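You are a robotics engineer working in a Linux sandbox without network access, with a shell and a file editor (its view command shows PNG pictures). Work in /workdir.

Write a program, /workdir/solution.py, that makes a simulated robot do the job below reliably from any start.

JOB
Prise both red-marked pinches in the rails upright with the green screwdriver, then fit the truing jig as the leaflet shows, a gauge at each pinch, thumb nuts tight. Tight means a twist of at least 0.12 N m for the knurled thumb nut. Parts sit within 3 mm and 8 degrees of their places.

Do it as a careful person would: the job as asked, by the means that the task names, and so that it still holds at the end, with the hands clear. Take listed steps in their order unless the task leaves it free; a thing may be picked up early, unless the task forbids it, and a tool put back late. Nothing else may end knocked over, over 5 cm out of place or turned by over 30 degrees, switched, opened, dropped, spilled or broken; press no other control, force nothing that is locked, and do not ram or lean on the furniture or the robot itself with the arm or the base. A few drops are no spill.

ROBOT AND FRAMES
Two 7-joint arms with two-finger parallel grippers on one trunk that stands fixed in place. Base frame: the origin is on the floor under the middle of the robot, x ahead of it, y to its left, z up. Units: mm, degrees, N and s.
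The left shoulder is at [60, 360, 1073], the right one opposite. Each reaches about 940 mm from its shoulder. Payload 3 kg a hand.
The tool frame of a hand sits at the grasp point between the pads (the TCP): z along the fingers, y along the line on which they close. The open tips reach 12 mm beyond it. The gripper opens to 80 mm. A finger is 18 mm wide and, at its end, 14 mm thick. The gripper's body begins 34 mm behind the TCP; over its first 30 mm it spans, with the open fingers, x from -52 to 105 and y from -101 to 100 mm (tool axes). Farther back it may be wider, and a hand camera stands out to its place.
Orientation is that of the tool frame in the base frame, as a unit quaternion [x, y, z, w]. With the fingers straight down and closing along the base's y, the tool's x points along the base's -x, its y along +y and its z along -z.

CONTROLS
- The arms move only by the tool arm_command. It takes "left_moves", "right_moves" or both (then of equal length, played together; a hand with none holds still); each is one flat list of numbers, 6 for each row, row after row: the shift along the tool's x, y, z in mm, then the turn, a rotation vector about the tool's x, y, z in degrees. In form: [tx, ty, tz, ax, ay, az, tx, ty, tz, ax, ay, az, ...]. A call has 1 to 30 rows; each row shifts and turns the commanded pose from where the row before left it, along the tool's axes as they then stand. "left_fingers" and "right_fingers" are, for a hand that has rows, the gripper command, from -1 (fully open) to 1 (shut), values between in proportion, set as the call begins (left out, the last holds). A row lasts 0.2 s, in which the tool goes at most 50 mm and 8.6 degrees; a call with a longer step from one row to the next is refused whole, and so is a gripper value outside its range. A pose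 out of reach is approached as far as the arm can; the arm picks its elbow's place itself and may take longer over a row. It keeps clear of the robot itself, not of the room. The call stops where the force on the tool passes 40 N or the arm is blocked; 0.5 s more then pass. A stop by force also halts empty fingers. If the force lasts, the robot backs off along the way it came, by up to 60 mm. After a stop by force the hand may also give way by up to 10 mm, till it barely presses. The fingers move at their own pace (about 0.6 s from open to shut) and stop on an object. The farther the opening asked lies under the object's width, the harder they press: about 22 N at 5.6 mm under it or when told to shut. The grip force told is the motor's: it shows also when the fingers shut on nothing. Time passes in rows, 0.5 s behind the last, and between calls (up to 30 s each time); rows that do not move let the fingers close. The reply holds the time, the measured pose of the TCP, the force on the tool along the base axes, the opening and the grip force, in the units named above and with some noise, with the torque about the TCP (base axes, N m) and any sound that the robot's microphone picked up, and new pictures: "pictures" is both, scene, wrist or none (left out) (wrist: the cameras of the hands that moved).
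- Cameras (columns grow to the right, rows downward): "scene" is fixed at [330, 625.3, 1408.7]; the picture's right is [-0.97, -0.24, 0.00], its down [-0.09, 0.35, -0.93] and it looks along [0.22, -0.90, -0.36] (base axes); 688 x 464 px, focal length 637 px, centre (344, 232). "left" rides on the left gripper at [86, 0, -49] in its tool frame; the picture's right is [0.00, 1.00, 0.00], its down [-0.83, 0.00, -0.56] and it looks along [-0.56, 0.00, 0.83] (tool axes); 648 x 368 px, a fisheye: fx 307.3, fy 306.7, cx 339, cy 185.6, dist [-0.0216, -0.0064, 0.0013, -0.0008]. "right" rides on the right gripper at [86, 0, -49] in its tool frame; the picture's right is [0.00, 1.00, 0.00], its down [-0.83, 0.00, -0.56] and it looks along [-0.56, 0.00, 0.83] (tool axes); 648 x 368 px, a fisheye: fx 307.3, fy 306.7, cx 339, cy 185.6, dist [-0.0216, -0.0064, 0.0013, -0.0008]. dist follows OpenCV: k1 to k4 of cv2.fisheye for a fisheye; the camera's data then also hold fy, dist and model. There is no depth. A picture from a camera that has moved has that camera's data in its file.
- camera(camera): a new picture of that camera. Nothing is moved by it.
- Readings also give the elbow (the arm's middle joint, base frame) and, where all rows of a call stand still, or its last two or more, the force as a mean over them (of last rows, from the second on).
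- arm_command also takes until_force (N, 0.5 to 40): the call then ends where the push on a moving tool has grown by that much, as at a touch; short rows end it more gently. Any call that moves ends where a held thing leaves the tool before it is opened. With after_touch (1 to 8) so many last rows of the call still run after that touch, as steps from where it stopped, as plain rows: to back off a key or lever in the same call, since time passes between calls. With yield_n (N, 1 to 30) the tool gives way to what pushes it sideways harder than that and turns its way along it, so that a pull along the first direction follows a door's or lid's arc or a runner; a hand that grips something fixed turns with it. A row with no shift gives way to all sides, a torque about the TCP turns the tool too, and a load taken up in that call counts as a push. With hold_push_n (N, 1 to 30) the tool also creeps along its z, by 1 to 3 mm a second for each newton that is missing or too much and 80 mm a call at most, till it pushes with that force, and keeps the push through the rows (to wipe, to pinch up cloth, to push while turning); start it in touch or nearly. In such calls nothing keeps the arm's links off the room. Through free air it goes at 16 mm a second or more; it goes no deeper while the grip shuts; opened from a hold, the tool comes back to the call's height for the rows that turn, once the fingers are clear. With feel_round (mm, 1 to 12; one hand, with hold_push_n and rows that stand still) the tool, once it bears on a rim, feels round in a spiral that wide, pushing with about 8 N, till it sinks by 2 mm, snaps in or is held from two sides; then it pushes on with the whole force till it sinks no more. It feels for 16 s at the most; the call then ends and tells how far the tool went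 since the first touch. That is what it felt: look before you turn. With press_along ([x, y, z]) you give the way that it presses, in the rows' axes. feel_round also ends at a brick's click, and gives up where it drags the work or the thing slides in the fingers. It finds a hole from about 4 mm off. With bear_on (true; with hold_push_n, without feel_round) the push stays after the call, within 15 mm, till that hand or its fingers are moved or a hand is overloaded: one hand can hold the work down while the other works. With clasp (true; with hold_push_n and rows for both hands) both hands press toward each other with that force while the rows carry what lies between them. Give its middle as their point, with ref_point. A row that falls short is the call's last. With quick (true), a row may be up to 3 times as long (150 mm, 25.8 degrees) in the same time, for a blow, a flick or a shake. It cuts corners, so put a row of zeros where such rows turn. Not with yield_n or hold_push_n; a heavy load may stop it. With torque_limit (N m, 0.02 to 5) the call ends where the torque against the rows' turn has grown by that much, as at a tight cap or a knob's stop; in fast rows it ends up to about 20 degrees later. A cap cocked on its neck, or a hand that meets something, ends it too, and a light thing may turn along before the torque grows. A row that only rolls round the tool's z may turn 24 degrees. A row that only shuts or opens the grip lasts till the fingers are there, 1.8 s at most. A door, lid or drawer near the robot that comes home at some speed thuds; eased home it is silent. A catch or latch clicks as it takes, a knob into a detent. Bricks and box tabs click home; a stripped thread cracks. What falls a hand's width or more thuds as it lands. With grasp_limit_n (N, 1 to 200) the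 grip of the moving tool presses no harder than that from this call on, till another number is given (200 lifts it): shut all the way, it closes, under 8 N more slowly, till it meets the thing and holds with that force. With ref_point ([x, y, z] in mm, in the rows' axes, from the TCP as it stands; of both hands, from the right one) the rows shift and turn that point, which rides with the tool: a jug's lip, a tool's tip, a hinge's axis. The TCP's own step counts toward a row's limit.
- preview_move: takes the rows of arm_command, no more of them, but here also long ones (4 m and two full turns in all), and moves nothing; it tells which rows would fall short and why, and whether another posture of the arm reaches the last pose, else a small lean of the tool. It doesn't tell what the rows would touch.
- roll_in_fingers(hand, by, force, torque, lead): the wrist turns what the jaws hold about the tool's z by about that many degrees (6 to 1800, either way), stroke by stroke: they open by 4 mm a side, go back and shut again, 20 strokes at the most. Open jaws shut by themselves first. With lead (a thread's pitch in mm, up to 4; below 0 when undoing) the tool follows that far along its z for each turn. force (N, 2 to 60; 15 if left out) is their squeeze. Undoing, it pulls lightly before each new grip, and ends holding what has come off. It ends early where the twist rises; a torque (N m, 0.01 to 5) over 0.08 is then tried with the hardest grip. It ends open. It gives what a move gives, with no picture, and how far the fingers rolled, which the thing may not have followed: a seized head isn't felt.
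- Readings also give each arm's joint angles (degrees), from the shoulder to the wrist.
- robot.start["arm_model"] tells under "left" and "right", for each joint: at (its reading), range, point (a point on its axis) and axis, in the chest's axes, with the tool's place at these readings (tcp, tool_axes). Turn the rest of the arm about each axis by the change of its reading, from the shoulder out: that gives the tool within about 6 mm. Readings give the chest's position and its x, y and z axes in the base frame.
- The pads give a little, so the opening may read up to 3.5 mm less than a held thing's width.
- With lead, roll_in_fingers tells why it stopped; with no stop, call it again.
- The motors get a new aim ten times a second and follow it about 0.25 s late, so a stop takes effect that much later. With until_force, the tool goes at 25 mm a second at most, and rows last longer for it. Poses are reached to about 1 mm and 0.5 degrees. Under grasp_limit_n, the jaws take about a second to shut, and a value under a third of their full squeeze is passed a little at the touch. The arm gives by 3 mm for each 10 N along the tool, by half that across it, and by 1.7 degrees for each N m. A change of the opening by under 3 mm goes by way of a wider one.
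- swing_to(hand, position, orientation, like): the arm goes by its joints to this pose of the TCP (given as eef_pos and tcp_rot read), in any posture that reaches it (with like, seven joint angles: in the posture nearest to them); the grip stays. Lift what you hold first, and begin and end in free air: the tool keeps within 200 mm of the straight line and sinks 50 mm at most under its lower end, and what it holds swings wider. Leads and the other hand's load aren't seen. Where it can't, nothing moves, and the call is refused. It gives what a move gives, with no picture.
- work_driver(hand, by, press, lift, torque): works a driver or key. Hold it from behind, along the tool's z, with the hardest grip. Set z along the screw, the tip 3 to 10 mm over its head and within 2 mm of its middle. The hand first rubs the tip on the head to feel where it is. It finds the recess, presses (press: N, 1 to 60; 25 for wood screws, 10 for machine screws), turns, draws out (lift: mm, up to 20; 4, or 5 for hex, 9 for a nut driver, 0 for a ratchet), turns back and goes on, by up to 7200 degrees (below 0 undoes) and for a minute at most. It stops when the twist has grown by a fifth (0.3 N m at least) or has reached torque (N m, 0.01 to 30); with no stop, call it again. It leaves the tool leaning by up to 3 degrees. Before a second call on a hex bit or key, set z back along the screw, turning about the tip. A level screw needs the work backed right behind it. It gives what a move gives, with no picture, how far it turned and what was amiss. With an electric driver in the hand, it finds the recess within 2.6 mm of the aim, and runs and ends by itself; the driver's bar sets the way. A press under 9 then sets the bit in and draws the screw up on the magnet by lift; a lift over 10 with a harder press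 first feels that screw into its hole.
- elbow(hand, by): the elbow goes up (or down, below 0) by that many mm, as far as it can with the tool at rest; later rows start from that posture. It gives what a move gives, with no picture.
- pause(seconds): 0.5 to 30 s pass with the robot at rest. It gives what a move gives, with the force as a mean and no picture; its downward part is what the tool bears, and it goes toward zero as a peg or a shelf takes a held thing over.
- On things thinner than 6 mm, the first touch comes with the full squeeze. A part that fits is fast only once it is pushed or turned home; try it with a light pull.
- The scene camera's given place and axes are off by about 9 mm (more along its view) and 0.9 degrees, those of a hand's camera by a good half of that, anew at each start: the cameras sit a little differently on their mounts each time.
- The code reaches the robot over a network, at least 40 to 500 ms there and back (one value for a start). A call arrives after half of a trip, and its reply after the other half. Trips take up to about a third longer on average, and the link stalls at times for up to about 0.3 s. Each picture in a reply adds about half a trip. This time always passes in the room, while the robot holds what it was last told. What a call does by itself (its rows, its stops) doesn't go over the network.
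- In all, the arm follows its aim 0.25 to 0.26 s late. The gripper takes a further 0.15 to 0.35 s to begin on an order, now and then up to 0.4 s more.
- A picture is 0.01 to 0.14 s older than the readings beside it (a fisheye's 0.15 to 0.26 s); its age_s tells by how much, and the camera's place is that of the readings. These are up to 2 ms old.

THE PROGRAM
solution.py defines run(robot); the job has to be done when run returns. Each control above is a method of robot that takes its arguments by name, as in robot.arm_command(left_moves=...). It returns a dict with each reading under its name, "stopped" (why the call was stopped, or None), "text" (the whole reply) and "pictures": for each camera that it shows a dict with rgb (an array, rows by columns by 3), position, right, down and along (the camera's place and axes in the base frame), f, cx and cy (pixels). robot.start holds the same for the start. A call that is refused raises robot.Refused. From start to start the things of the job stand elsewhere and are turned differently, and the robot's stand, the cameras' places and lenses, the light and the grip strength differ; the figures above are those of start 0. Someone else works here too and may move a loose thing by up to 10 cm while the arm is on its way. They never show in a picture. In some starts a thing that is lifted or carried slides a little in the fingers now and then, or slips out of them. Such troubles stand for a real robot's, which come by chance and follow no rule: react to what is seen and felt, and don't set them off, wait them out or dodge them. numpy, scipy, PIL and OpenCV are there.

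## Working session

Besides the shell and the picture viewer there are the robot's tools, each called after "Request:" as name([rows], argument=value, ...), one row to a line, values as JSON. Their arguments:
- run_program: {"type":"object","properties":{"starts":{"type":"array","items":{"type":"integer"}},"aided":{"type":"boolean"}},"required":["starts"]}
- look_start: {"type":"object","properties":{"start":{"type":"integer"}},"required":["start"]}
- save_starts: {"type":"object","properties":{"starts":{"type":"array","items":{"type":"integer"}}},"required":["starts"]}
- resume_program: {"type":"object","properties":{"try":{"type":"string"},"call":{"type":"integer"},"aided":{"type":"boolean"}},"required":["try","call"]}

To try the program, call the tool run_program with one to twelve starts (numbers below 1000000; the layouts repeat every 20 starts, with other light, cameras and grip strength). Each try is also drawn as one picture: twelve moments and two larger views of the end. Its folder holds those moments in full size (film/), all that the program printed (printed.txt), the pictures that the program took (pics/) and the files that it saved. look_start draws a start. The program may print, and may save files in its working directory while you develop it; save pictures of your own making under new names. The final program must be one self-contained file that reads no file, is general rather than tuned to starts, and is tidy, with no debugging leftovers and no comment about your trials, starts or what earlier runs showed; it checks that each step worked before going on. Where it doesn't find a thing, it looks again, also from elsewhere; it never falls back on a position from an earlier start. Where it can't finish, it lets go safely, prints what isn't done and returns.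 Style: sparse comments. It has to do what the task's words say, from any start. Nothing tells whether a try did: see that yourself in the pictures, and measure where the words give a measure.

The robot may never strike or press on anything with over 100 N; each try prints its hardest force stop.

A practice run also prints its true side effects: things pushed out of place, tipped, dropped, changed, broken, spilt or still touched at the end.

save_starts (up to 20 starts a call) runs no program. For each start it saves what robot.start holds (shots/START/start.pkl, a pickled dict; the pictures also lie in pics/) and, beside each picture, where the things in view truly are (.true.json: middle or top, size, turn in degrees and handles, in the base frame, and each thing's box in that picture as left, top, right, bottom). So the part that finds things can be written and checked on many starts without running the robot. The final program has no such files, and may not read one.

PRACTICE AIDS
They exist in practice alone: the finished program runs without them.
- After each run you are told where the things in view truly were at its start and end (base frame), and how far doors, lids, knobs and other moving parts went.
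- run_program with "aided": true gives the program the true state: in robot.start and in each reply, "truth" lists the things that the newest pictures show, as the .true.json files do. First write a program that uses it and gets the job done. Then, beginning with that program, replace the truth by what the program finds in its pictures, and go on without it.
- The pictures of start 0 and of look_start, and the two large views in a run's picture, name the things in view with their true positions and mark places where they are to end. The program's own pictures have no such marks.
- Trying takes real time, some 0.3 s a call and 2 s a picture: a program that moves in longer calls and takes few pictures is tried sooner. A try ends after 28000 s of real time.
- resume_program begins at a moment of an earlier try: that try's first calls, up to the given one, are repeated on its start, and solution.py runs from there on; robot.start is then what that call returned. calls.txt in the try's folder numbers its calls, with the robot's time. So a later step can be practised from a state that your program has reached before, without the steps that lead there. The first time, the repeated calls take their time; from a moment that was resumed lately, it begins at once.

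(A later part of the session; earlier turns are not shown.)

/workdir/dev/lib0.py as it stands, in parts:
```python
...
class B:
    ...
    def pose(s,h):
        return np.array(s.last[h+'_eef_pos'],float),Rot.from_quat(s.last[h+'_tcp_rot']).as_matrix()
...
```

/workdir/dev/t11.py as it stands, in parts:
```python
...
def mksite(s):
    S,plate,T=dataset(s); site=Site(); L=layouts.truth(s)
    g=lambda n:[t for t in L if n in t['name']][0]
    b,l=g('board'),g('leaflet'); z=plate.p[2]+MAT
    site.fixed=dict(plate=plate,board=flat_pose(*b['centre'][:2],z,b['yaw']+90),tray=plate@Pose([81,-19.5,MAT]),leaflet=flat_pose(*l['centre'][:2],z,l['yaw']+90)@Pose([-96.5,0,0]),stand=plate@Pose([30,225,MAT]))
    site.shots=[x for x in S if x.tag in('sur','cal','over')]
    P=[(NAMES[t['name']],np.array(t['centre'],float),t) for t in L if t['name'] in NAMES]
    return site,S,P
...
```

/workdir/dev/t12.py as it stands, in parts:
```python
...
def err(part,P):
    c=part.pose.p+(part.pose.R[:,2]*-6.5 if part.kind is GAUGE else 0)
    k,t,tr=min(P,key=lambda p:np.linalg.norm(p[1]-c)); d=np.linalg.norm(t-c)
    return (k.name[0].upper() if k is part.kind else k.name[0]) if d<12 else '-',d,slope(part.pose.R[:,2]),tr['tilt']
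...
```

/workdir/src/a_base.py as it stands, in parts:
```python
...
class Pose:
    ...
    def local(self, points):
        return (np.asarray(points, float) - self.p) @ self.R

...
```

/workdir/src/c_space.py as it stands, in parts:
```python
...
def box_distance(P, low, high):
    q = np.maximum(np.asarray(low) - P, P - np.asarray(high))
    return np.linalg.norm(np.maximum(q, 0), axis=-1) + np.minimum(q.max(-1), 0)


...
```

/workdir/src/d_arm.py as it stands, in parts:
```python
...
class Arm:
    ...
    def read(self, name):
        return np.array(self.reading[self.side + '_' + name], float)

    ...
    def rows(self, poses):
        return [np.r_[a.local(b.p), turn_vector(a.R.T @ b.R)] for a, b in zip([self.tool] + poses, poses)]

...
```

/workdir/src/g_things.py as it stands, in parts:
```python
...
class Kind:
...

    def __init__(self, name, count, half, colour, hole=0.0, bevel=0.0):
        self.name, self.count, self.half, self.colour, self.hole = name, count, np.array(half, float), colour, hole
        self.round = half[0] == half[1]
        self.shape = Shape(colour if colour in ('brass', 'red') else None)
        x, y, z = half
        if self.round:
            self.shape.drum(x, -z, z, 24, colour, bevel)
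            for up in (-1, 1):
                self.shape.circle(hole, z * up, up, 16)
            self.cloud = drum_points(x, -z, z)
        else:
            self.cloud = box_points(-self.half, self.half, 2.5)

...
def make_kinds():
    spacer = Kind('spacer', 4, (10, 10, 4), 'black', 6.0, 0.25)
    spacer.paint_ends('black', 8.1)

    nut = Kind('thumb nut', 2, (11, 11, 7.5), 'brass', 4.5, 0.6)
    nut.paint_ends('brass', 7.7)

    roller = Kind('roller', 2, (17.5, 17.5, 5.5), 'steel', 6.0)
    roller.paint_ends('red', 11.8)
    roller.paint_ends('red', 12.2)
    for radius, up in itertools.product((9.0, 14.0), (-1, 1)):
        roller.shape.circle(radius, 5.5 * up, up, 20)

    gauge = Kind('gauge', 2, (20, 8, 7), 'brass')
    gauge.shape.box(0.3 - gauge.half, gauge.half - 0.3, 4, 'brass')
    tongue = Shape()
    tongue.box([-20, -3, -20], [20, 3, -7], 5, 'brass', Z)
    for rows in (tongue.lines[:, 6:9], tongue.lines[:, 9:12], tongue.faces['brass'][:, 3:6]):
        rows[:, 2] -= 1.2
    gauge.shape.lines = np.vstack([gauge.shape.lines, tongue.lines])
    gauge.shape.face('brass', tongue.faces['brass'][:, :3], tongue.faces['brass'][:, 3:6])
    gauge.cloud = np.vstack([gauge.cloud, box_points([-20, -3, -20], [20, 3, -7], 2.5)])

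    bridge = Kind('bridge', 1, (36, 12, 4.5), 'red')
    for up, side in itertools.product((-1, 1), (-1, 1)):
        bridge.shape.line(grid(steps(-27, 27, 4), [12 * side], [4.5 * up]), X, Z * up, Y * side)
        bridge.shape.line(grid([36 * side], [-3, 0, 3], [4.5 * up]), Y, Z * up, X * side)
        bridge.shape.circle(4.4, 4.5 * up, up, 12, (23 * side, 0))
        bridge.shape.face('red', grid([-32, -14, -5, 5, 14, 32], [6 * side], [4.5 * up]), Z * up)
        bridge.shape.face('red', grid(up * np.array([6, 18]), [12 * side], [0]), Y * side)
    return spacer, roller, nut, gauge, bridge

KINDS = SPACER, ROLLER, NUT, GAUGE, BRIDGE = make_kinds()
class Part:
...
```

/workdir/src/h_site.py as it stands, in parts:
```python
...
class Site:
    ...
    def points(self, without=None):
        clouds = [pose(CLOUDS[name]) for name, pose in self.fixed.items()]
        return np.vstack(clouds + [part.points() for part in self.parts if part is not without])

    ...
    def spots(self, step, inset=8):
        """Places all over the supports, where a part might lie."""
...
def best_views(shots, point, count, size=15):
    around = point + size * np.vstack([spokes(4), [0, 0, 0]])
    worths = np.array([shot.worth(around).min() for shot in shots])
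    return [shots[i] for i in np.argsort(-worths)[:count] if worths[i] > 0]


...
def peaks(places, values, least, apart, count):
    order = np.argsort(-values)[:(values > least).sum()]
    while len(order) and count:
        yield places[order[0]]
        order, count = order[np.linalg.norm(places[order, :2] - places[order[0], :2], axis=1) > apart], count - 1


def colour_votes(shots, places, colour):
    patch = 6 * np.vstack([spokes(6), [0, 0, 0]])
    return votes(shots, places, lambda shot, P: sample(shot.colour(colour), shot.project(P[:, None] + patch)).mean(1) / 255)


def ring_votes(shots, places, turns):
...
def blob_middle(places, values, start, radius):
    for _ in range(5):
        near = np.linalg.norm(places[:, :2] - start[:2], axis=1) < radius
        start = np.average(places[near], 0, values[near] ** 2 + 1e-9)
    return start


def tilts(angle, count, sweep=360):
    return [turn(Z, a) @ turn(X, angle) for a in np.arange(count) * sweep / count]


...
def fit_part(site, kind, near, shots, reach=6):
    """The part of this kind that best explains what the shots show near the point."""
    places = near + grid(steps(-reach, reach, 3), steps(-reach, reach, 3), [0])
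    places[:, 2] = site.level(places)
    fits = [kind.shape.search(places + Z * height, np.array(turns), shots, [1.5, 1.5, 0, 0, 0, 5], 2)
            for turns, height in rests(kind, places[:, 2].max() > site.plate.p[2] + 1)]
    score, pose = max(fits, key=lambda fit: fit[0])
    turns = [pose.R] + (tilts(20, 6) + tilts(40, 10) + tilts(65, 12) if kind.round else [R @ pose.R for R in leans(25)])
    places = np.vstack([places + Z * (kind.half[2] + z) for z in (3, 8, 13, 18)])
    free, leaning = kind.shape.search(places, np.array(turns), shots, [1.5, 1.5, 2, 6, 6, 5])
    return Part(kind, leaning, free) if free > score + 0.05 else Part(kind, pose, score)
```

View /workdir/v/a.png

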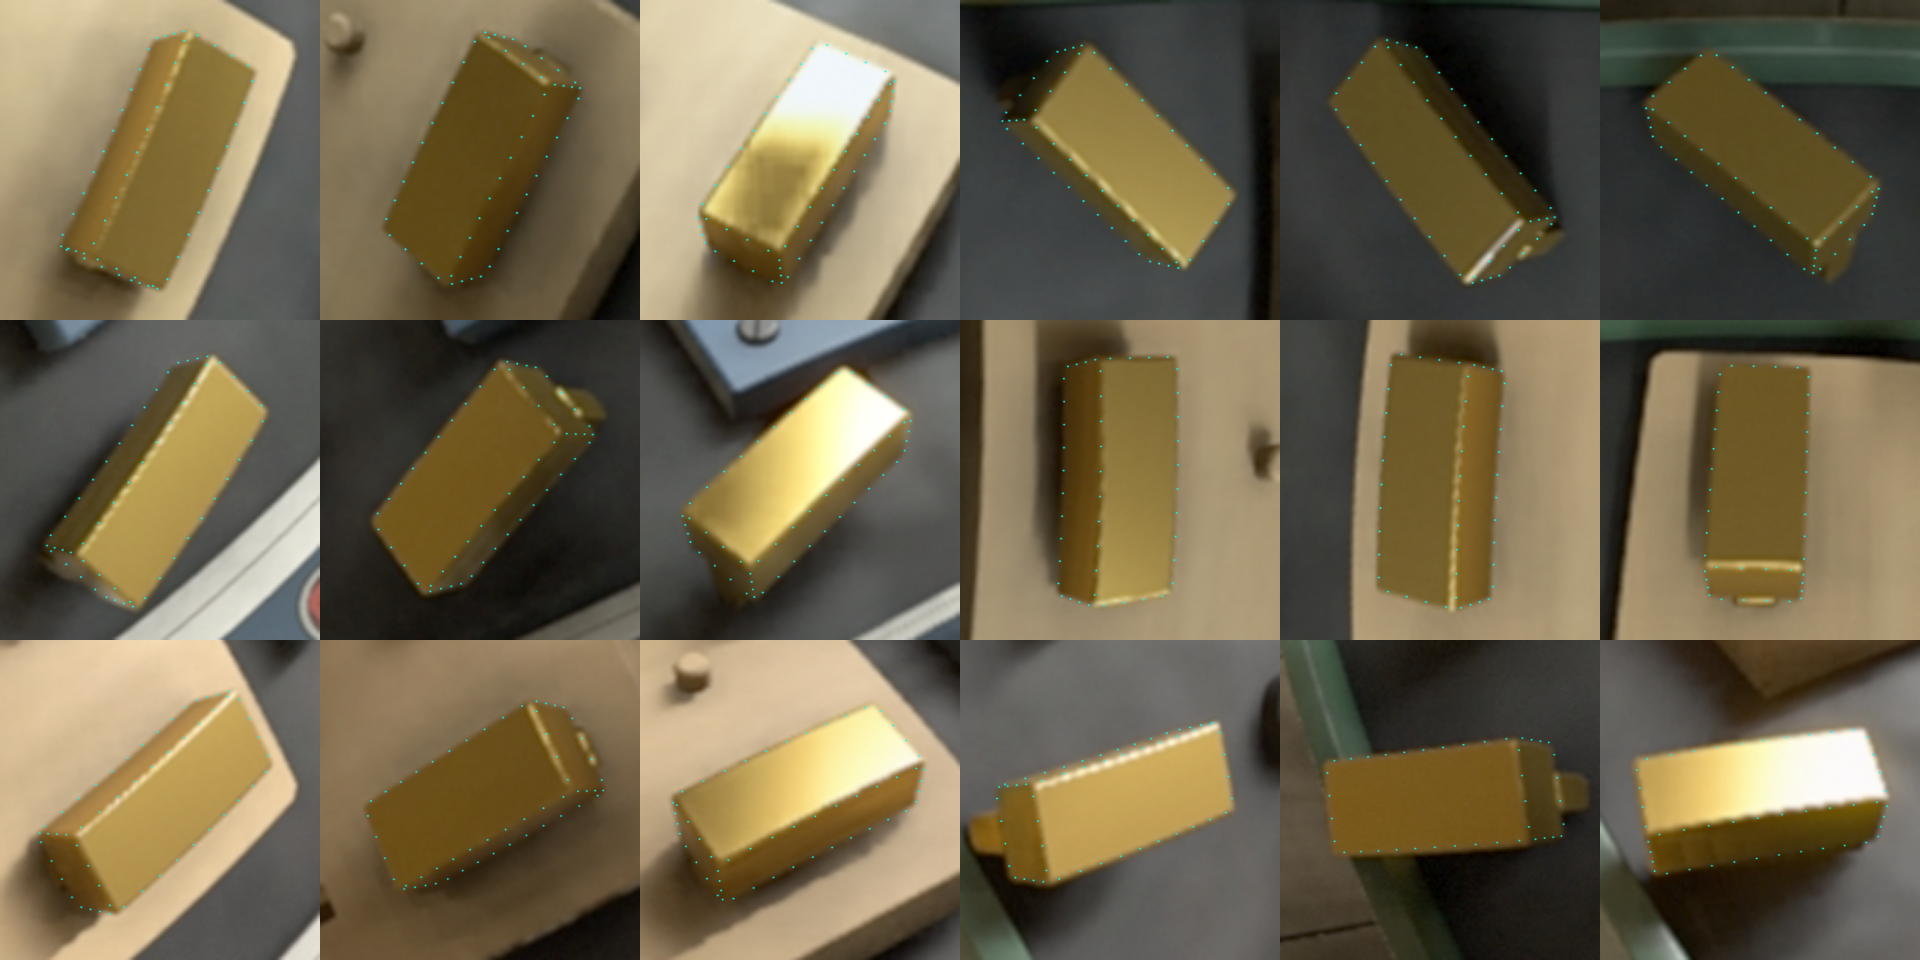

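```bash
cd /workdir; python3 - <<'E'
p='/workdir/src/g_things.py'; s=open(p).read()
s=s.replace("gauge.shape.box(0.3 - gauge.half, gauge.half - 0.3, 4, 'brass')","gauge.shape.box([-19.7, -7.7, -6.3], [19.7, 7.7, 7.1], 4, 'brass')")
s=s.replace("tongue.box([-20, -3, -20], [20, 3, -7], 5, 'brass', Z)","tongue.box([-19.7, -2.8, -19.7], [19.7, 2.8, -7], 4, 'brass', Z)")
s=s.replace("        rows[:, 2] -= 1.2\n","        rows[:, 2] -= 0.8 * np.abs(rows[:, 1])\n")
open(p,'w').write(s)
p='/workdir/src/h_site.py'; s=open(p).read()
s=s.replace("    return Part(kind, leaning, free) if free > score + 0.05 else Part(kind, pose, score)\n",
'''    return Part(kind, leaning, free) if free > score + (0.05 if kind.round else 0.12) else Part(kind, pose, score)


def clash(a, b):
    near = b.pose.local(a.pose(a.kind.cloud * 0.6))
    return box_distance(near, -0.7 * b.kind.half, 0.7 * b.kind.half).min() < 0


def find_parts(site, shots, wanted, spots):
    """Adds the parts that the shots show over the spots, as far as their kinds are wanted and not complete."""
    short = lambda kind: kind in wanted and sum(part.kind is kind for part in site.parts) < kind.count

    def follow_up(places, values, least, kinds):
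        for peak in peaks(places, values, least, 12, 25):
            if any(np.linalg.norm((part.points() - peak)[:, :2], axis=1).min() < 7 for part in site.parts):
                continue
            for kind in kinds:
                middle = peak if kind is SPACER else blob_middle(places, values, peak, kind.half[0] + 4)
                views = best_views(shots, middle, 3, kind.half[0])
                part = short(kind) and len(views) > 1 and fit_part(site, kind, middle, views)
                if part and part.score > kind.least and not any(clash(part, other) for other in site.parts):
                    site.parts.append(part)
                    break

    coarse = spots[::2]
    places = np.vstack([coarse + 9 * Z, coarse + 22 * Z])
    for colour, least, kinds in (('red', 0.3, (BRIDGE, ROLLER)), ('brass', 0.5, (GAUGE, NUT))):
        if any(map(short, kinds)):
            follow_up(places, colour_votes(shots, places, colour), least, kinds)
    for turns, height in ((tilts(0, 1), 4), (tilts(90, 6, 180), 10)):
        if short(SPACER):
            follow_up(spots + height * Z, ring_votes(shots, spots + height * Z, turns), 0.22, [SPACER])
''')
open(p,'w').write(s)
p='/workdir/src/g_things.py'; s=open(p).read()
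s=s.replace("def __init__(self, name, count, half, colour, hole=0.0, bevel=0.0):\n        self.name, self.count, self.half, self.colour, self.hole = name, count, np.array(half, float), colour, hole",
"def __init__(self, name, count, half, colour, least, hole=0.0, bevel=0.0):\n        self.name, self.count, self.half, self.least = name, count, np.array(half, float), least")
s=s.replace("'black', 6.0, 0.25)","'black', 0.28, 6.0, 0.25)").replace("'brass', 4.5, 0.6)","'brass', 0.05, 4.5, 0.6)").replace("'steel', 6.0)","'steel', 0.3, 6.0)").replace("(20, 8, 7), 'brass')","(20, 8, 7), 'brass', 0.25)").replace("(36, 12, 4.5), 'red')","(36, 12, 4.5), 'red', 0.4)")
open(p,'w').write(s)
E
cat > dev/t16.py <<'E'
from t12 import *
for s in SETS[int(sys.argv[1])::2]:
    site,S,P=mksite(s); t=time.time()
    find_parts(site,site.shots,KINDS,site.spots(2.2)); out=[]; t=time.time()-t
    for b in site.parts:
        e=err(b,P); o='%s%s[%.2f d%.1f t%.0f/%d'%(b.kind.name[0],e[0],b.score,e[1],e[2],e[3])
        V=[x for x in S if x.tag[0]=='close' and np.linalg.norm(np.array(x.tag[2])-b.pose.p)<12]
        if V:
            c=fit_part(site,b.kind,b.pose.p,V,3); e=err(c,P); o+=' > %.2f d%.1f t%.0f'%(c.score,e[1],e[2])
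        out.append(o+']')
    print(s,'%.0fs'%t,len(out),' '.join(out),flush=True)
E
cd dev; export OMP_NUM_THREADS=1; python3 t16.py 0 > o0 & python3 t16.py 1 > o1; wait; cat o0 o1
```

```text
20 9s 11 bB[0.70 d1.0 t0/0 > 0.66 d0.9 t0] rR[0.57 d0.6 t6/5 > 0.67 d0.5 t6] rR[0.43 d1.0 t33/29 > 0.50 d1.2 t31] gG[0.37 d0.7 t0/0 > 0.40 d0.9 t0] gG[0.42 d1.8 t4/0 > 0.43 d0.8 t0] tT[0.56 d0.7 t0/0 > 0.46 d0.9 t0] tT[0.26 d0.5 t90/90 > 0.25 d1.0 t90] sS[0.64 d0.2 t0/0 > 0.63 d0.5 t0] sS[0.53 d0.5 t0/0 > 0.57 d0.4 t0] sS[0.64 d0.2 t0/0 > 0.65 d0.4 t0] sS[0.45 d0.3 t0/0 > 0.53 d0.4 t0]
22 18s 11 bB[0.80 d0.9 t0/0 > 0.75 d1.1 t0] rR[0.69 d0.8 t0/0 > 0.63 d0.8 t0] rR[0.64 d0.8 t0/0 > 0.60 d0.8 t0] tT[0.46 d0.8 t0/0 > 0.29 d0.9 t0] tT[0.51 d1.6 t2/0 > 0.36 d0.6 t0] gG[0.41 d0.9 t0/0 > 0.50 d0.6 t0] gG[0.26 d0.8 t0/0 > 0.34 d0.8 t0] sS[0.56 d0.1 t0/0 > 0.59 d0.2 t0] sS[0.55 d0.2 t0/0 > 0.59 d0.2 t0] sS[0.62 d0.5 t0/0 > 0.66 d0.4 t0] s-[0.29 d67.5 t90/0]
25 10s 11 bB[0.78 d0.8 t0/0] rR[0.53 d0.9 t26/26 > 0.54 d1.0 t28] rR[0.61 d0.6 t0/0 > 0.61 d0.6 t0] tT[0.47 d0.7 t0/0 > 0.41 d0.9 t0] tT[0.46 d0.6 t0/0 > 0.45 d1.0 t3] gG[0.42 d0.6 t0/0 > 0.45 d0.7 t0] gG[0.28 d0.9 t0/0 > 0.40 d0.6 t0] sS[0.60 d0.2 t0/0 > 0.55 d0.3 t0] sS[0.62 d0.2 t0/0] sS[0.65 d0.2 t0/0 > 0.56 d0.5 t0] sS[0.65 d0.6 t0/180 > 0.58 d0.5 t0]
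27 15s 11 bB[0.76 d1.2 t0/0] rR[0.65 d0.5 t0/0 > 0.58 d0.5 t0] rR[0.72 d0.6 t0/0 > 0.58 d0.7 t0] gG[0.43 d0.6 t0/0 > 0.43 d0.6 t0] gG[0.31 d1.3 t0/0 > 0.55 d0.6 t0] tT[0.36 d0.7 t0/0 > 0.30 d0.7 t4] tT[0.26 d0.6 t90/90 > 0.25 d0.8 t90] sS[0.44 d0.7 t0/0 > 0.51 d0.6 t0] sS[0.49 d0.8 t0/0 > 0.43 d1.0 t0] sS[0.55 d0.4 t0/0 > 0.35 d0.5 t0] s-[0.37 d47.4 t90/0]
30 9s 11 bB[0.80 d0.8 t0/0 > 0.77 d1.0 t0] rR[0.67 d0.7 t0/0 > 0.58 d0.7 t0] rR[0.52 d1.1 t25/26 > 0.63 d1.4 t26] tT[0.47 d0.8 t0/0 > 0.31 d1.1 t0] gG[0.35 d0.7 t0/0 > 0.34 d0.7 t0] gG[0.36 d1.1 t0/0 > 0.39 d0.7 t0] tT[0.36 d0.8 t0/0 > 0.29 d0.9 t0] sS[0.62 d0.2 t0/0] sS[0.64 d0.5 t0/180 > 0.64 d0.2 t0] sS[0.49 d0.2 t0/0 > 0.44 d0.3 t0] sS[0.52 d0.3 t0/0 > 0.48 d0.7 t0]
21 9s 11 bB[0.67 d0.8 t0/0 > 0.71 d0.6 t0] rR[0.46 d0.7 t18/18 > 0.54 d0.6 t18] rR[0.54 d1.1 t18/17 > 0.60 d0.5 t17] gG[0.35 d0.5 t0/0 > 0.27 d0.4 t0] gG[0.29 d0.8 t0/0 > 0.35 d0.7 t0] tT[0.17 d2.2 t23/90 > 0.26 d1.0 t87] tT[0.38 d0.5 t0/0 > 0.34 d1.0 t4] sS[0.56 d0.5 t0/0 > 0.56 d0.5 t0] sS[0.62 d0.4 t0/180 > 0.55 d0.5 t0] sS[0.54 d0.4 t0/0 > 0.58 d0.3 t0] sS[0.34 d0.7 t0/180 > 0.55 d0.4 t0]
23 16s 11 bB[0.72 d0.7 t0/0] rR[0.67 d0.6 t5/5 > 0.62 d0.8 t5] rR[0.72 d1.0 t0/0 > 0.66 d0.7 t0] tT[0.45 d0.6 t0/0 > 0.40 d0.7 t0] gG[0.48 d1.2 t0/0 > 0.40 d0.8 t0] gG[0.39 d0.8 t0/0 > 0.39 d0.7 t0] tT[0.28 d0.9 t0/0 > 0.29 d0.7 t0] sS[0.61 d0.2 t0/0 > 0.58 d0.4 t0] sS[0.52 d0.4 t0/0 > 0.67 d0.1 t0] sS[0.39 d1.0 t0/0 > 0.55 d0.5 t0] s-[0.33 d57.9 t90/0]
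26 9s 11 bB[0.67 d0.8 t0/0] rR[0.49 d1.0 t22/23 > 0.54 d0.9 t21] rR[0.52 d0.3 t22/23 > 0.55 d0.5 t23] tT[0.45 d0.7 t0/0 > 0.37 d0.4 t0] gG[0.42 d0.4 t0/0 > 0.36 d0.3 t0] gG[0.61 d1.0 t0/0 > 0.47 d0.6 t0] tT[0.44 d1.1 t0/0 > 0.47 d1.0 t0] sS[0.61 d0.7 t0/0 > 0.61 d0.6 t0] sS[0.51 d0.7 t0/0 > 0.58 d0.7 t0] sS[0.53 d0.6 t0/0 > 0.57 d0.6 t0] sS[0.44 d1.2 t0/0 > 0.58 d0.6 t0]
28 9s 11 bB[0.64 d0.7 t0/0 > 0.71 d0.7 t0] rR[0.58 d0.5 t0/0 > 0.59 d0.7 t0] rR[0.73 d0.6 t0/0 > 0.59 d0.5 t0] gG[0.38 d0.7 t0/0 > 0.39 d0.8 t0] gG[0.42 d0.8 t0/0 > 0.41 d0.6 t0] tT[0.39 d0.9 t0/0 > 0.47 d0.5 t0] tT[0.40 d0.8 t11/9 > 0.33 d0.9 t8] sS[0.60 d0.4 t0/0 > 0.62 d0.2 t0] sS[0.53 d0.6 t0/0 > 0.46 d0.6 t0] sS[0.53 d0.3 t0/0 > 0.55 d0.5 t0] sS[0.61 d1.1 t3/0 > 0.50 d0.3 t0]
31 9s 11 bB[0.74 d1.1 t0/0 > 0.68 d0.9 t0] rR[0.66 d1.2 t0/0 > 0.62 d0.7 t0] rR[0.66 d1.0 t0/0 > 0.61 d0.9 t0] gG[0.33 d1.4 t0/0 > 0.40 d0.9 t0] gG[0.32 d0.6 t0/0 > 0.41 d0.8 t0] tT[0.35 d0.9 t88/90 > 0.49 d0.4 t90] tT[0.13 d0.2 t90/90 > 0.09 d0.5 t89] sS[0.48 d0.8 t0/0 > 0.54 d0.7 t0] sS[0.53 d0.7 t0/0 > 0.65 d0.7 t0] sS[0.57 d0.6 t0/0 > 0.49 d0.5 t0] sS[0.44 d0.7 t0/0 > 0.57 d0.4 t0]
```

```bash
cd /workdir; for r in 009_start2 010_start4 011_start4; do echo == $r; awk '/^def run/,0' runs/$r/solution.py; cut -c1-260 runs/$r/printed.txt | head -42; done
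```

```text
== 009_start2
def run(robot):
    b=B(robot)
    h='left'
    x0,y0=[(t['pivot'][0]+4,t['pivot'][1]-85) for t in robot.start['truth'] if 'near pinched' in t['name']][0]
    phi=45
    b.go('right',[350,-480,1300])
    G=ry(-phi)@DOWN
    st=np.array([x0+30,y0+225,0])
    b.go(h,st+[0,0,1260],G,still=3,fingers=0)
    b.fine(h,st+[-15,0,1185],G)
    b.go(h,st+[0,0,1148],G,step=15,still=2)
    b.grip(h,0); b.snap(h)
    home=b.pose(h)[0]
    L=home[2]-968; ax=G.T@[0,0,-1]
    b.rel(h,[0,0,120],6)
    R=rz(-90)@G
    def tip():
        p,Q=b.pose(h); F=np.array(b.last[h+'_contact_force'])+[0,0,1.2]; T=np.array(b.last[h+'_wrist_torque'])
        t=p+Q@ax*L
        print('      tip',(t-[x0,y0,972]).round(1),'moment',(T+np.cross(p-t,F)/1000).round(2),'axial',round(-F@Q@ax,1))
    for s,y in ((1,y0+85),(-1,y0-85)):
        b.go(h,[x0,y-27*s,1000+L+50],R,still=3)
        b.fine(h,[x0,y-27*s,995+L],R,tol=.7)
        b.snap(h)
        b.rel(h,[0,0,-27],9,until_force=3,tag='floor');tip()
        b.rel(h,[0,0,13],3,tag='up');tip()
        b.rel(h,[4*s,0,0],2,tag='side');tip()
        b.rel(h,[0,27*s,0],6,tag='slide');tip()
        b.rel(h,[-1.5*s,0,-4],2,tag='deep')
        b.raw(h,[[0]*6]*6,hold_push_n=11,press_along=list(ax),tag='push');tip()
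        cur=0
        for a in (14,3,17,5,22,0):
            n=int(math.ceil(abs(a-cur)/2))
            rv=R.T@[0,-s*(a-cur)/n,0]
            b.raw(h,[[0,0,0,*rv]]*n+[[0]*6]*3,ref_point=list(ax*(L-3)),tag='lean%d'%a,**(dict(hold_push_n=11,press_along=list(ax)) if a else {}));tip()
            if a<cur: b.truth(h,'pinched')
            cur=a
        b.rel(h,[-2*s,0,35],3)
        b.truth(h,'pinched','screw')
        b.go(h,[x0,y,1000+L+50],R,still=3)
    b.go(h,home+[0,-60,130],G,still=3)
    b.fine(h,home+[0,0,100],G)
    b.truth(h,'screw')
    b.rel(h,[0,0,-105],21,until_force=5,tag='in')
    b.grip(h,40)
    b.rel(h,[-50,0,60],3)
    b.truth(h,'screw')
    b.go(h,[450,100,1200],DOWN,still=3)
    b.go(h,[500,150,1000],DOWN,still=3,fingers=1)
    b.rel(h,[0,0,-40],20,until_force=2,tag='table')
    b.go(h,[500,150,1040],DOWN,still=3,fingers=0)
    for t in (20,30,40,-30,-45,-60):
        b.go(h,[520,170,1080],rz(-90)@ry(-t)@DOWN,still=3)
        b.rel(h,[0,0,-120],30,until_force=3,tag='table tilt %d'%t)
        b.rel(h,[0,0,60],3)
right go [ 350. -480. 1300.] err [0.3 0.8 2.4] rot err [-0.2 -0.1  0. ] F [0.6, 0.0, -0.1] T [-0.03, 0.03, -0.01] open 80.0 t 1.4
left go [ 620.  125. 1260.] err [-0.8 -1.   0.1] rot err [ 0.1 -0.   0.1] F [-0.4, 0.3, -0.5] T [-0.01, 0.0, -0.01] open 40.3 t 4.2
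left go [ 605.  125. 1185.] err [0.2 2.4 2. ] rot err [ 0.1 -0.   0.1] F [-0.6, -0.6, 0.2] T [0.02, -0.01, 0.0] open 40.3 t 6.0
left go [ 605.  125. 1185.] err [ 0.1 -0.4 -0.7] rot err [-0.2 -0.  -0.3] F [-0.8, 0.0, -1.4] T [-0.02, 0.02, 0.01] open 40.3 t 7.5
left go [ 605.  125. 1185.] err [ 0.6 -0.3 -0.4] rot err [-0.1 -0.   0.1] F [0.0, 0.5, -1.0] T [-0.02, -0.02, -0.02] open 40.3 t 9.0
left go [ 605.  125. 1185.] err [-0.4 -0.5 -0.4] rot err [-0.1 -0.   0.1] F [0.9, -0.2, 0.6] T [-0.02, 0.01, -0.01] open 40.3 t 10.6
left go [ 605.  125. 1185.] err [-0.5  0.6 -0.6] rot err [ 0.2 -0.1 -0.1] F [0.3, -0.2, 0.3] T [-0.04, 0.01, -0.02] open 40.3 t 12.1
left go [ 605.  125. 1185.] err [-0.3 -0.6 -0.5] rot err [-0.1  0.5  0. ] F [-0.3, 0.6, 0.5] T [0.01, -0.03, -0.02] open 40.3 t 13.7
left go [ 620.  125. 1148.] err [ 0.6 -1.   0.5] rot err [ 0.2 -0.  -0.2] F [0.2, 0.0, -0.4] T [-0.01, -0.01, -0.05] open 40.3 t 15.7
grip 0 27.5 41.3 [-0.1, 0.5, -0.2] [0.02, 0.02, -0.02]
 [ 619.4  124.  1268.3] tilt [40.5 -0.2] F [0.4, 0.9, -1.3] T [-0.02, 0.01, 0.0] o 27.5 []
left go [ 590.   -42.  1230.7] err [ 0.5  0.2 -0.8] rot err [-0.   0.1 -0.1] F [-0.2, 0.4, -0.7] T [-0.01, -0.05, -0.03] open 27.5 t 25.4
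left go [ 590.   -42.  1175.7] err [ 0.4 -0.9  0.1] rot err [0.  0.1 0. ] F [-0.7, -0.2, -1.8] T [0.0, -0.02, 0.0] open 27.5 t 27.1
left go [ 590.   -42.  1175.7] err [0.9 0.1 0. ] rot err [0.  0.1 0. ] F [-0.2, -0.6, -0.6] T [-0.03, -0.01, 0.0] open 27.5 t 28.7
left go [ 590.   -42.  1175.7] err [ 0.  -0.1 -0.2] rot err [0.  0.1 0. ] F [0.7, 0.2, -0.8] T [-0.03, 0.0, 0.0] open 27.5 t 30.2
floor [ 589.6  -41.5 1155.7] tilt [  0.  -40.4] F [0.3, -0.7, 0.7] T [-0.02, -0.07, 0.03] o 27.5 ["stopped in row 9 (left hand): the force on the tool changed by as much as was asked; the commanded pose now lies on the row's line, as far along as the tool got"
      tip [-0.4 58.9  3. ] moment [ 0.11 -0.02  0.03] axial 1.9
up [ 590.   -40.6 1168.3] tilt [  0.1 -40.7] F [-0.7, -0.2, -1.1] T [0.02, -0.02, 0.03] o 27.5 []
      tip [ 0.5 58.7 15.6] moment [ 0.06 -0.15  0.03] axial 0.1
side [ 593.9  -41.3 1169.6] tilt [ -0.1 -40.7] F [-1.5, -0.4, 0.1] T [-0.03, 0.32, 0.03] o 27.5 []
      tip [ 2.9 57.6 16.9] moment [0.04 0.05 0.03] axial 1.3
slide [ 593.9  -13.8 1169. ] tilt [ -0.1 -40.7] F [-0.6, 0.2, -1.4] T [0.05, 0.14, 0.01] o 27.5 []
      tip [ 3.4 85.5 16.3] moment [0.01 0.03 0.01] axial -0.2
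deep [ 592.8  -14.1 1164.8] tilt [  0.  -40.6] F [0.3, -0.4, -1.2] T [0.04, 0.22, 0.01] o 27.5 []
push [ 592.2  -13.1 1160.4] tilt [  0.1 -40.6] F [-1.8, -0.3, 9.3] T [0.06, 0.32, 0.0] o 27.5 []
      tip [ 2.4 86.4  7.7] moment [ 0.12 -0.    0.  ] axial 10.5
lean14 [ 550.7  -12.3 1155.4] tilt [ 10.2 -41. ] F [0.4, -0.3, 11.0] T [-0.12, 0.19, -0.06] o 27.5 []
      tip [ 5.7 85.6  8.4] moment [-0.04  0.81 -0.05] axial 11.7
lean3 [ 583.   -13.1 1156.8] tilt [  2.4 -40.6] F [-1.6, 0.5, 11.2] T [0.16, 0.28, -0.02] o 27.5 []
      tip [ 3.2 86.6  4.4] moment [ 0.07  0.12 -0.02] axial 12.5
   TRUE near pinched rail [588.0, -15.0, 982.0] None None 15.3
   TRUE far pinched rail [592.0, -185.0, 982.0] None None 18.0
lean17 [ 542.3  -12.7 1150.5] tilt [ 12.2 -40.8] F [1.1, 0.6, 12.5] T [-0.01, 0.11, -0.03] o 27.5 []
      tip [ 6.2 86.   6. ] moment [-0.1   1.04 -0.06] axial 12.8
lean5 [ 577.1  -12.1 1154.5] tilt [  3.7 -40.8] F [-2.8, 0.7, 8.7] T [0.09, 0.31, 0.03] o 27.5 []
      tip [ 3.3 86.7  2.5] moment [-0.02 -0.03  0.02] axial 10.1
   TRUE near pinched rail [587.0, -15.0, 982.0] None None 7.9
   TRUE far pinched rail [592.0, -185.0, 982.0] None None 18.0
lean22 [ 526.5  -13.4 1143.7] tilt [ 15.6 -40.7] F [-0.3, 0.2, 12.3] T [-0.06, 0.19, -0.04] o 27.5 []
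      tip [ 5.8 85.8  4.8] moment [-0.08  1.07 -0.05] axial 12.6
lean0 [ 592.1  -12.4 1154.9] tilt [ -0.3 -40.5] F [-2.8, 0.9, 6.0] T [0.17, 0.44, -0.02] o 27.5 []
      tip [ 1.5 87.7  2.2] moment [ 0.01 -0.07 -0.02] axial 7.2
== 010_start4
def run(robot):
    b=B(robot)
    h='right'
    x0,y0=540,0
    b.go('left',[380,420,1300])
    def pick(x,y,z,yaw,w):
        R=rz(yaw)@DOWN
        b.go(h,[x,y,1060],R,still=1,fingers=1-(w+8)/40)
        b.fine(h,[x,y,z+15],R,tol=.7)
        b.go(h,[x,y,z],R,still=2); b.show(h,'at')
        b.grip(h,0); p=b.pose(h)[0]; b.show(h,'gripped')
        b.rel(h,[0,0,80],3)
        b.snap(h)
        return p[2]
    def put(x,y,ztop,zend,w,name,yaw=0,off=(0,0),opening=8):
        R=rz(yaw)@DOWN
        b.go(h,[x,y,1075],R,still=1)
        b.fine(h,[x+off[0],y+off[1],ztop+3],R,tol=.5)
        b.snap(h)
        b.rel(h,[0,0,zend-ztop-5],25,until_force=4,tag='down')
        if b.pose(h)[0][2]>zend+2:
            b.raw(h,[[0]*6]*10,hold_push_n=8,feel_round=3,tag='feel')
            b.rel(h,[0,0,zend-b.pose(h)[0][2]-2],20,until_force=4,tag='down')
        print('   expected',zend)
        if name=='nut':
            for i in range(4):
                b.last=robot.roll_in_fingers(hand=h,by=1800,lead=1.25,torque=0.2); b.show(h,'roll')
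                b.truth(h,name)
                if 'twist' in b.last['text'] : break
        b.grip(h,w+opening)
        b.rel(h,[0,0,1075-b.pose(h)[0][2]],4)
        b.truth(h,name)
    z=pick(564,-209,992,90,16); put(x0,y0+42,z-966+990,z-966+977,16,'gauge',yaw=90)
    z=pick(415,-117,973,0,20); put(x0-23,y0,z-960+1019,z-960+972,20,'spacer')
    z=pick(475,-96,973,0,20); put(x0+23,y0,z-960+1019,z-960+972,20,'spacer',off=(1.5,0))
    z=pick(448,-14,973,0,35); put(x0-23,y0,z-960+1019,z-960+980,35,'roller',off=(0,1.5))
    z=pick(426,125,973,0,35); put(x0+23,y0,z-960+1019,z-960+980,35,'roller')
    z=pick(667,-292,973,0,20); put(x0-23,y0,z-960+1019,z-960+991,20,'spacer',off=(3,0))
    z=pick(600,-322,1020,0,20)
fine 6 [ 0.  -0.4  0.2]
at [ 564.6 -207.9  992.2] tilt [-0.2 -0.1] F [0.0, -0.4, 0.2] T [-0.04, -0.02, 0.03] o 24.4 []
grip 0 15.8 43.9 [-0.5, -0.7, 0.1] [-0.02, -0.01, -0.01]
gripped [ 564.6 -208.   992.3] tilt [-0.2 -0.2] F [-0.5, -0.7, 0.1] T [-0.02, -0.01, -0.01] o 15.8 []
 [ 565.3 -208.7 1070.2] tilt [-0.2 -0.1] F [0.0, 0.6, -1.7] T [-0.01, -0.02, 0.04] o 15.8 []
fine 6 [ 0.9  0.2 -0.1]
down [ 540.    41.7 1002.3] tilt [0.2 0.1] F [-0.3, -0.8, -1.3] T [-0.04, 0.04, -0.01] o 15.8 ['stopped in row 26 (right hand): touch']
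   expected 1003.3
grip 24 23.4 0.2 [0.5, -0.1, 0.2] [0.0, 0.0, 0.01]
 [ 541.2   40.8 1075.5] tilt [0.2 0.1] F [0.2, 0.4, -1.2] T [-0.03, -0.03, 0.01] o 23.4 []
   TRUE groove gauge [540.0, 40.0, 989.0] -90.0 0 None
   TRUE groove gauge [565.0, -279.0, 979.0] -89.0 0 None
fine 2 [ 0.1 -0.3 -0.6]
at [ 415.3 -117.1  973.1] tilt [-0.1  0. ] F [0.3, -0.7, -0.6] T [0.0, 0.01, 0.02] o 27.5 []
grip 0 17.7 44.0 [-0.7, -0.2, 0.5] [-0.01, 0.0, -0.01]
gripped [ 415.2 -117.1  973.1] tilt [-0.1 -0. ] F [-0.7, -0.2, 0.5] T [-0.01, 0.0, -0.01] o 17.7 []
 [ 413.1 -117.5 1053.2] tilt [-0.1 -0. ] F [0.9, -0.2, -0.2] T [-0.01, -0.02, -0.03] o 17.7 []
fine 2 [-0.1  0.1 -0.3]
down [ 518.5    2.  1013.4] tilt [-0.1 -0.1] F [0.3, -0.1, 0.1] T [-0.02, 0.02, 0.02] o 17.7 ['stopped in row 13 (right hand): touch']
feel [517.2   0.1 985.7] tilt [0.1 0. ] F [-0.3, 0.5, 0.1] T [-0.03, 0.01, 0.02] o 17.7 ['the right tool went since the first touch: [-1.1, -1.7, -27.5]', 'stopped in row 10 (right hand): it sank and bears again, or is held from two sides; the commanded pose i
down [517.2   0.1 985.7] tilt [0.1 0. ] F [2.0, -1.0, -0.2] T [0.0, 0.03, 0.01] o 17.7 ['stopped in row 14 (right hand): touch']
   expected 985.1
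grip 28 27.7 0.1 [0.5, 0.3, 0.1] [-0.02, 0.02, 0.0]
 [ 517.7    0.1 1074.6] tilt [0.1 0. ] F [0.5, 0.2, -0.6] T [-0.01, 0.0, 0.02] o 27.7 []
   TRUE spacer [667.0, -292.0, 964.0] -103.0 0 None
   TRUE spacer [475.0, -96.0, 964.0] -53.0 0 None
   TRUE spacer [517.0, 0.0, 976.0] 113.0 0 None
fine 5 [ 0.4 -0.1  0.2]
at [474.8 -96.6 972.5] tilt [-0.3  0.3] F [-0.5, -0.2, 0.2] T [0.02, -0.01, 0.02] o 27.7 []
grip 0 18.9 43.5 [-0.1, 0.5, -0.5] [0.0, -0.02, 0.0]
gripped [474.7 -96.5 972.5] tilt [-0.3  0.3] F [-0.1, 0.5, -0.5] T [0.0, -0.02, 0.0] o 18.9 []
 [ 474.3  -96.1 1052.7] tilt [-0.3  0.3] F [0.2, -1.0, 0.0] T [-0.02, 0.01, 0.0] o 18.9 []
fine 1 [-0.1  0.   1.2]
down [ 564.7    1.3 1012.2] tilt [-0.1  0.2] F [-0.2, 0.2, 0.2] T [0.01, 0.0, -0.02] o 18.9 ['stopped in row 13 (right hand): touch']
feel [563.    0.2 985.9] tilt [-0.1  0.2] F [0.5, 1.0, 0.2] T [-0.01, 0.03, 0.01] o 18.9 ['the right tool went since the first touch: [-1.6, -1.1, -26.4]', 'stopped in row 10 (right hand): it sank and bears again, or is held from two sides; the commanded pose 
down [563.    0.2 985.9] tilt [-0.1  0.2] F [-0.4, 0.2, 0.8] T [-0.03, 0.0, 0.01] o 18.9 ['stopped in row 9 (right hand): touch']
   expected 984.5
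grip 28 27.8 0.1 [-0.1, -0.2, 0.0] [0.0, 0.02, -0.05]
 [ 562.7    1.3 1074.8] tilt [-0.1  0.2] F [-0.3, 0.4, -1.1] T [0.0, 0.02, 0.02] o 27.8 []
   TRUE spacer [667.0, -292.0, 964.0] -103.0 0 None
   TRUE spacer [563.0, 0.0, 976.0] -54.0 0 None
   TRUE spacer [517.0, 0.0, 976.0] 113.0 0 None
== 011_start4
def run(robot):
    b=B(robot)
    x0,y0=540,0
    b.last=robot.pause(seconds=.5)
    def pick(h,x,y,z,yaw,w):
        R=rz(yaw)@DOWN
        b.go(h,[x,y,1060],R,still=1,fingers=1-(w+8)/40)
        b.fine(h,[x,y,z+15],R,tol=.7)
        b.go(h,[x,y,z],R,still=2)
        b.grip(h,0); p=b.pose(h)[0]
        b.rel(h,[0,0,80],3,tag='lift')
        b.snap(h)
        return p[2]
    def put(h,x,y,ztop,zend,w,name,yaw=0,off=(0,0),opening=8):
        R=rz(yaw)@DOWN
        if b.last[h+'_opening']<3: print('LOST'); return
        b.go(h,[x,y,1075],R,still=1)
        b.fine(h,[x+off[0],y+off[1],ztop+3],R,tol=.5)
        b.snap(h)
        b.rel(h,[0,0,zend-ztop-5],25,until_force=4,tag='down')
        if b.pose(h)[0][2]>zend+2 and name!='nut':
            b.raw(h,[[0]*6]*10,hold_push_n=8,feel_round=3,tag='feel')
            b.rel(h,[0,0,zend-b.pose(h)[0][2]-2],20,until_force=4,tag='down')
        print('   expected',zend)
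        if name=='nut':
            b.truth(h,name)
            if off[0]: b.raw(h,[[0]*6]*10,hold_push_n=8,feel_round=2,tag='feel'); b.truth(h,name)
            for i in range(4):
                b.last=robot.roll_in_fingers(hand=h,by=1800,lead=1.25,torque=0.2); b.show(h,'roll')
                b.truth(h,name)
                if 'twist' in b.last['text'] : break
        b.grip(h,w+opening)
        b.rel(h,[0,0,1075-b.pose(h)[0][2]],4)
        b.truth(h,name)
    h='right'
    z=pick(h,426,125,973,0,35); put(h,x0+23,y0,z-960+1019,z-960+980,35,'roller')
    z=pick(h,667,-292,973,150,20); put(h,x0-23,y0,z-960+1019,z-960+991,20,'spacer',off=(3,0))
    z=pick(h,580,-322,973,90,20); put(h,x0+23,y0,z-960+1019,z-960+991,20,'spacer')
    b.go(h,[450,-400,1200],DOWN)
    h='left'
    b.go(h,[400,219,1300],rz(-109)@DOWN);
    z=pick(h,463,219,973,-109,24); put(h,x0,y0,z-960+1019,z-960+999,24,'bridge',yaw=0)
    b.go(h,[380,100,1250]); b.go(h,[380,420,1300])
    h='right'
    z=pick(h,566,-135,987,90,22); put(h,x0-23,y0,z-972+1019,z-972+1008,22,'nut',yaw=0)
    z=pick(h,525,-280,994,0,22); put(h,x0+23,y0,z-979+1019,z-979+1008,22,'nut',yaw=0,off=(2,0))
fine 3 [ 0.4 -0.2 -0.3]
grip 0 10.7 44.5 [-0.6, -1.2, -0.6] [0.0, -0.01, -0.04]
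lift [ 425.5  126.  1054.9] tilt [0.5 0.2] F [-0.5, 0.8, -0.2] T [-0.01, -0.01, 0.0] o 10.7 []
fine 2 [-0.4 -0.2  0.7]
down [ 561.8   -0.5 1033. ] tilt [-0.3  0.3] F [-0.1, -0.3, 0.4] T [-0.02, -0.02, -0.01] o 10.7 ['stopped in row 4 (right hand): touch']
feel [ 558.9   -0.1 1033.2] tilt [0.3 0.3] F [0.5, -3.0, 8.8] T [-0.02, -0.04, -0.01] o 10.7 ['the right tool went since the first touch: [-3.0, 0.4, 0.0]']
down [ 558.8    0.2 1033.2] tilt [0.5 0.3] F [0.5, -0.9, 0.1] T [0.01, 0.02, -0.01] o 10.7 ['stopped in row 3 (right hand): touch']
   expected 993.2
grip 43 42.9 0.2 [-0.2, -0.1, 0.6] [-0.01, -0.01, -0.01]
 [ 557.5    0.5 1074.8] tilt [0.  0.1] F [-0.6, -0.1, 0.7] T [-0.01, 0.05, -0.03] o 42.9 []
   TRUE ball roller [541.0, 14.0, 1005.0] -171.0 138 None
   TRUE ball roller [517.0, 0.0, 985.0] 48.0 0 None
   TRUE roller bridge [463.0, 219.0, 964.0] 161.0 0 None
STOPPED stopped in row 2 (right hand): the force on the tool passed its limit at 44 N (the readings are from after the stop); the commanded pose is now the measured one
STOPPED stopped in row 3 (right hand): the force on the tool passed its limit at 45 N (the readings are from after the stop); the commanded pose is now the measured one
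STOPPED stopped in row 2 (right hand): the force on the tool passed its limit at 50 N (the readings are from after the stop); the commanded pose is now the measured one
STOPPED stopped in row 2 (right hand): the force on the tool passed its limit at 48 N (the readings are from after the stop); the commanded pose is now the measured one
STOPPED stopped in row 3 (right hand): the force on the tool passed its limit at 44 N (the readings are from after the stop); the commanded pose is now the measured one
STOPPED stopped in row 3 (right hand): the force on the tool passed its limit at 46 N (the readings are from after the stop); the commanded pose is now the measured one
fine 6 [ 5.5  2.8 55.1]
STOPPED stopped in row 2 (right hand): the force on the tool passed its limit at 45 N (the readings are from after the stop); the commanded pose is now the measured one
grip 0 0.2 33.9 [-3.8, -0.8, 2.3] [0.17, -0.26, 0.18]
lift [ 670.4 -285.9 1117.3] tilt [8.1 5.3] F [0.0, -1.0, 0.7] T [0.01, 0.01, 0.02] o 0.2 ['stops so far: 7, the hardest at 50 N']
LOST
fine 1 [ 0.2  0.6 -2. ]
grip 0 17.7 44.2 [0.3, 0.7, 0.1] [0.01, -0.04, -0.02]
lift [ 580.3 -320.1 1053.6] tilt [-0.1 -0.1] F [0.6, 0.0, -0.3] T [0.02, -0.02, 0.0] o 17.7 ['stops so far: 7, the hardest at 50 N']
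fine 3 [-0.2 -0.2  0.1]
down [ 563.7   -0.6 1027.8] tilt [0.  0.1] F [-0.2, 0.2, 0.9] T [0.05, 0.0, -0.04] o 17.7 ['stops so far: 7, the hardest at 50 N', 'stopped in row 9 (right hand): touch']
feel [ 565.    -1.6 1013.9] tilt [0.  0.2] F [0.1, 0.1, 0.8] T [-0.04, -0.01, -0.03] o 17.4 ['the right tool went since the first touch: [0.8, -1.1, -13.1]', 'stops so far: 7, the hardest at 50 N', 'stopped in row 10 (right hand): it sank and bears again, or i
down [ 565.    -1.6 1013.9] tilt [0.  0.2] F [0.2, -0.1, 0.3] T [-0.01, 0.01, -0.01] o 17.4 ['stops so far: 7, the hardest at 50 N', 'stopped in row 5 (right hand): touch']
   expected 1005.1
grip 28 27.9 0.0 [0.5, -1.0, 0.3] [0.0, 0.02, 0.0]
 [ 564.5   -0.8 1074.9] tilt [0.  0.2] F [0.8, 0.4, 0.5] T [0.04, 0.01, 0.0] o 27.9 ['stops so far: 7, the hardest at 50 N']
   TRUE spacer [563.0, 0.0, 984.0] -11.0 180 None
   TRUE spacer [667.0, -292.0, 964.0] -103.0 0 None
   TRUE spacer [563.0, 0.0, 976.0] -54.0 0 None
   TRUE spacer [517.0, 0.0, 976.0] 111.0 0 None
STOPPED stopped in row 3 (left hand): the force on the tool passed its limit at 40 N (the readings are from after the stop); the commanded pose is now the measured one
STOPPED stopped in row 2 (left hand): the force on the tool passed its limit at 40 N (the readings are from after the stop); the commanded pose is now the measured one
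STOPPED stopped in row 2 (left hand): the force on the tool passed its limit at 40 N (the readings are from after the stop); the commanded pose is now the measured one
STOPPED stopped in row 2 (left hand): the force on the tool passed its limit at 40 N (the readings are from after the stop); the commanded pose is now the measured one
```

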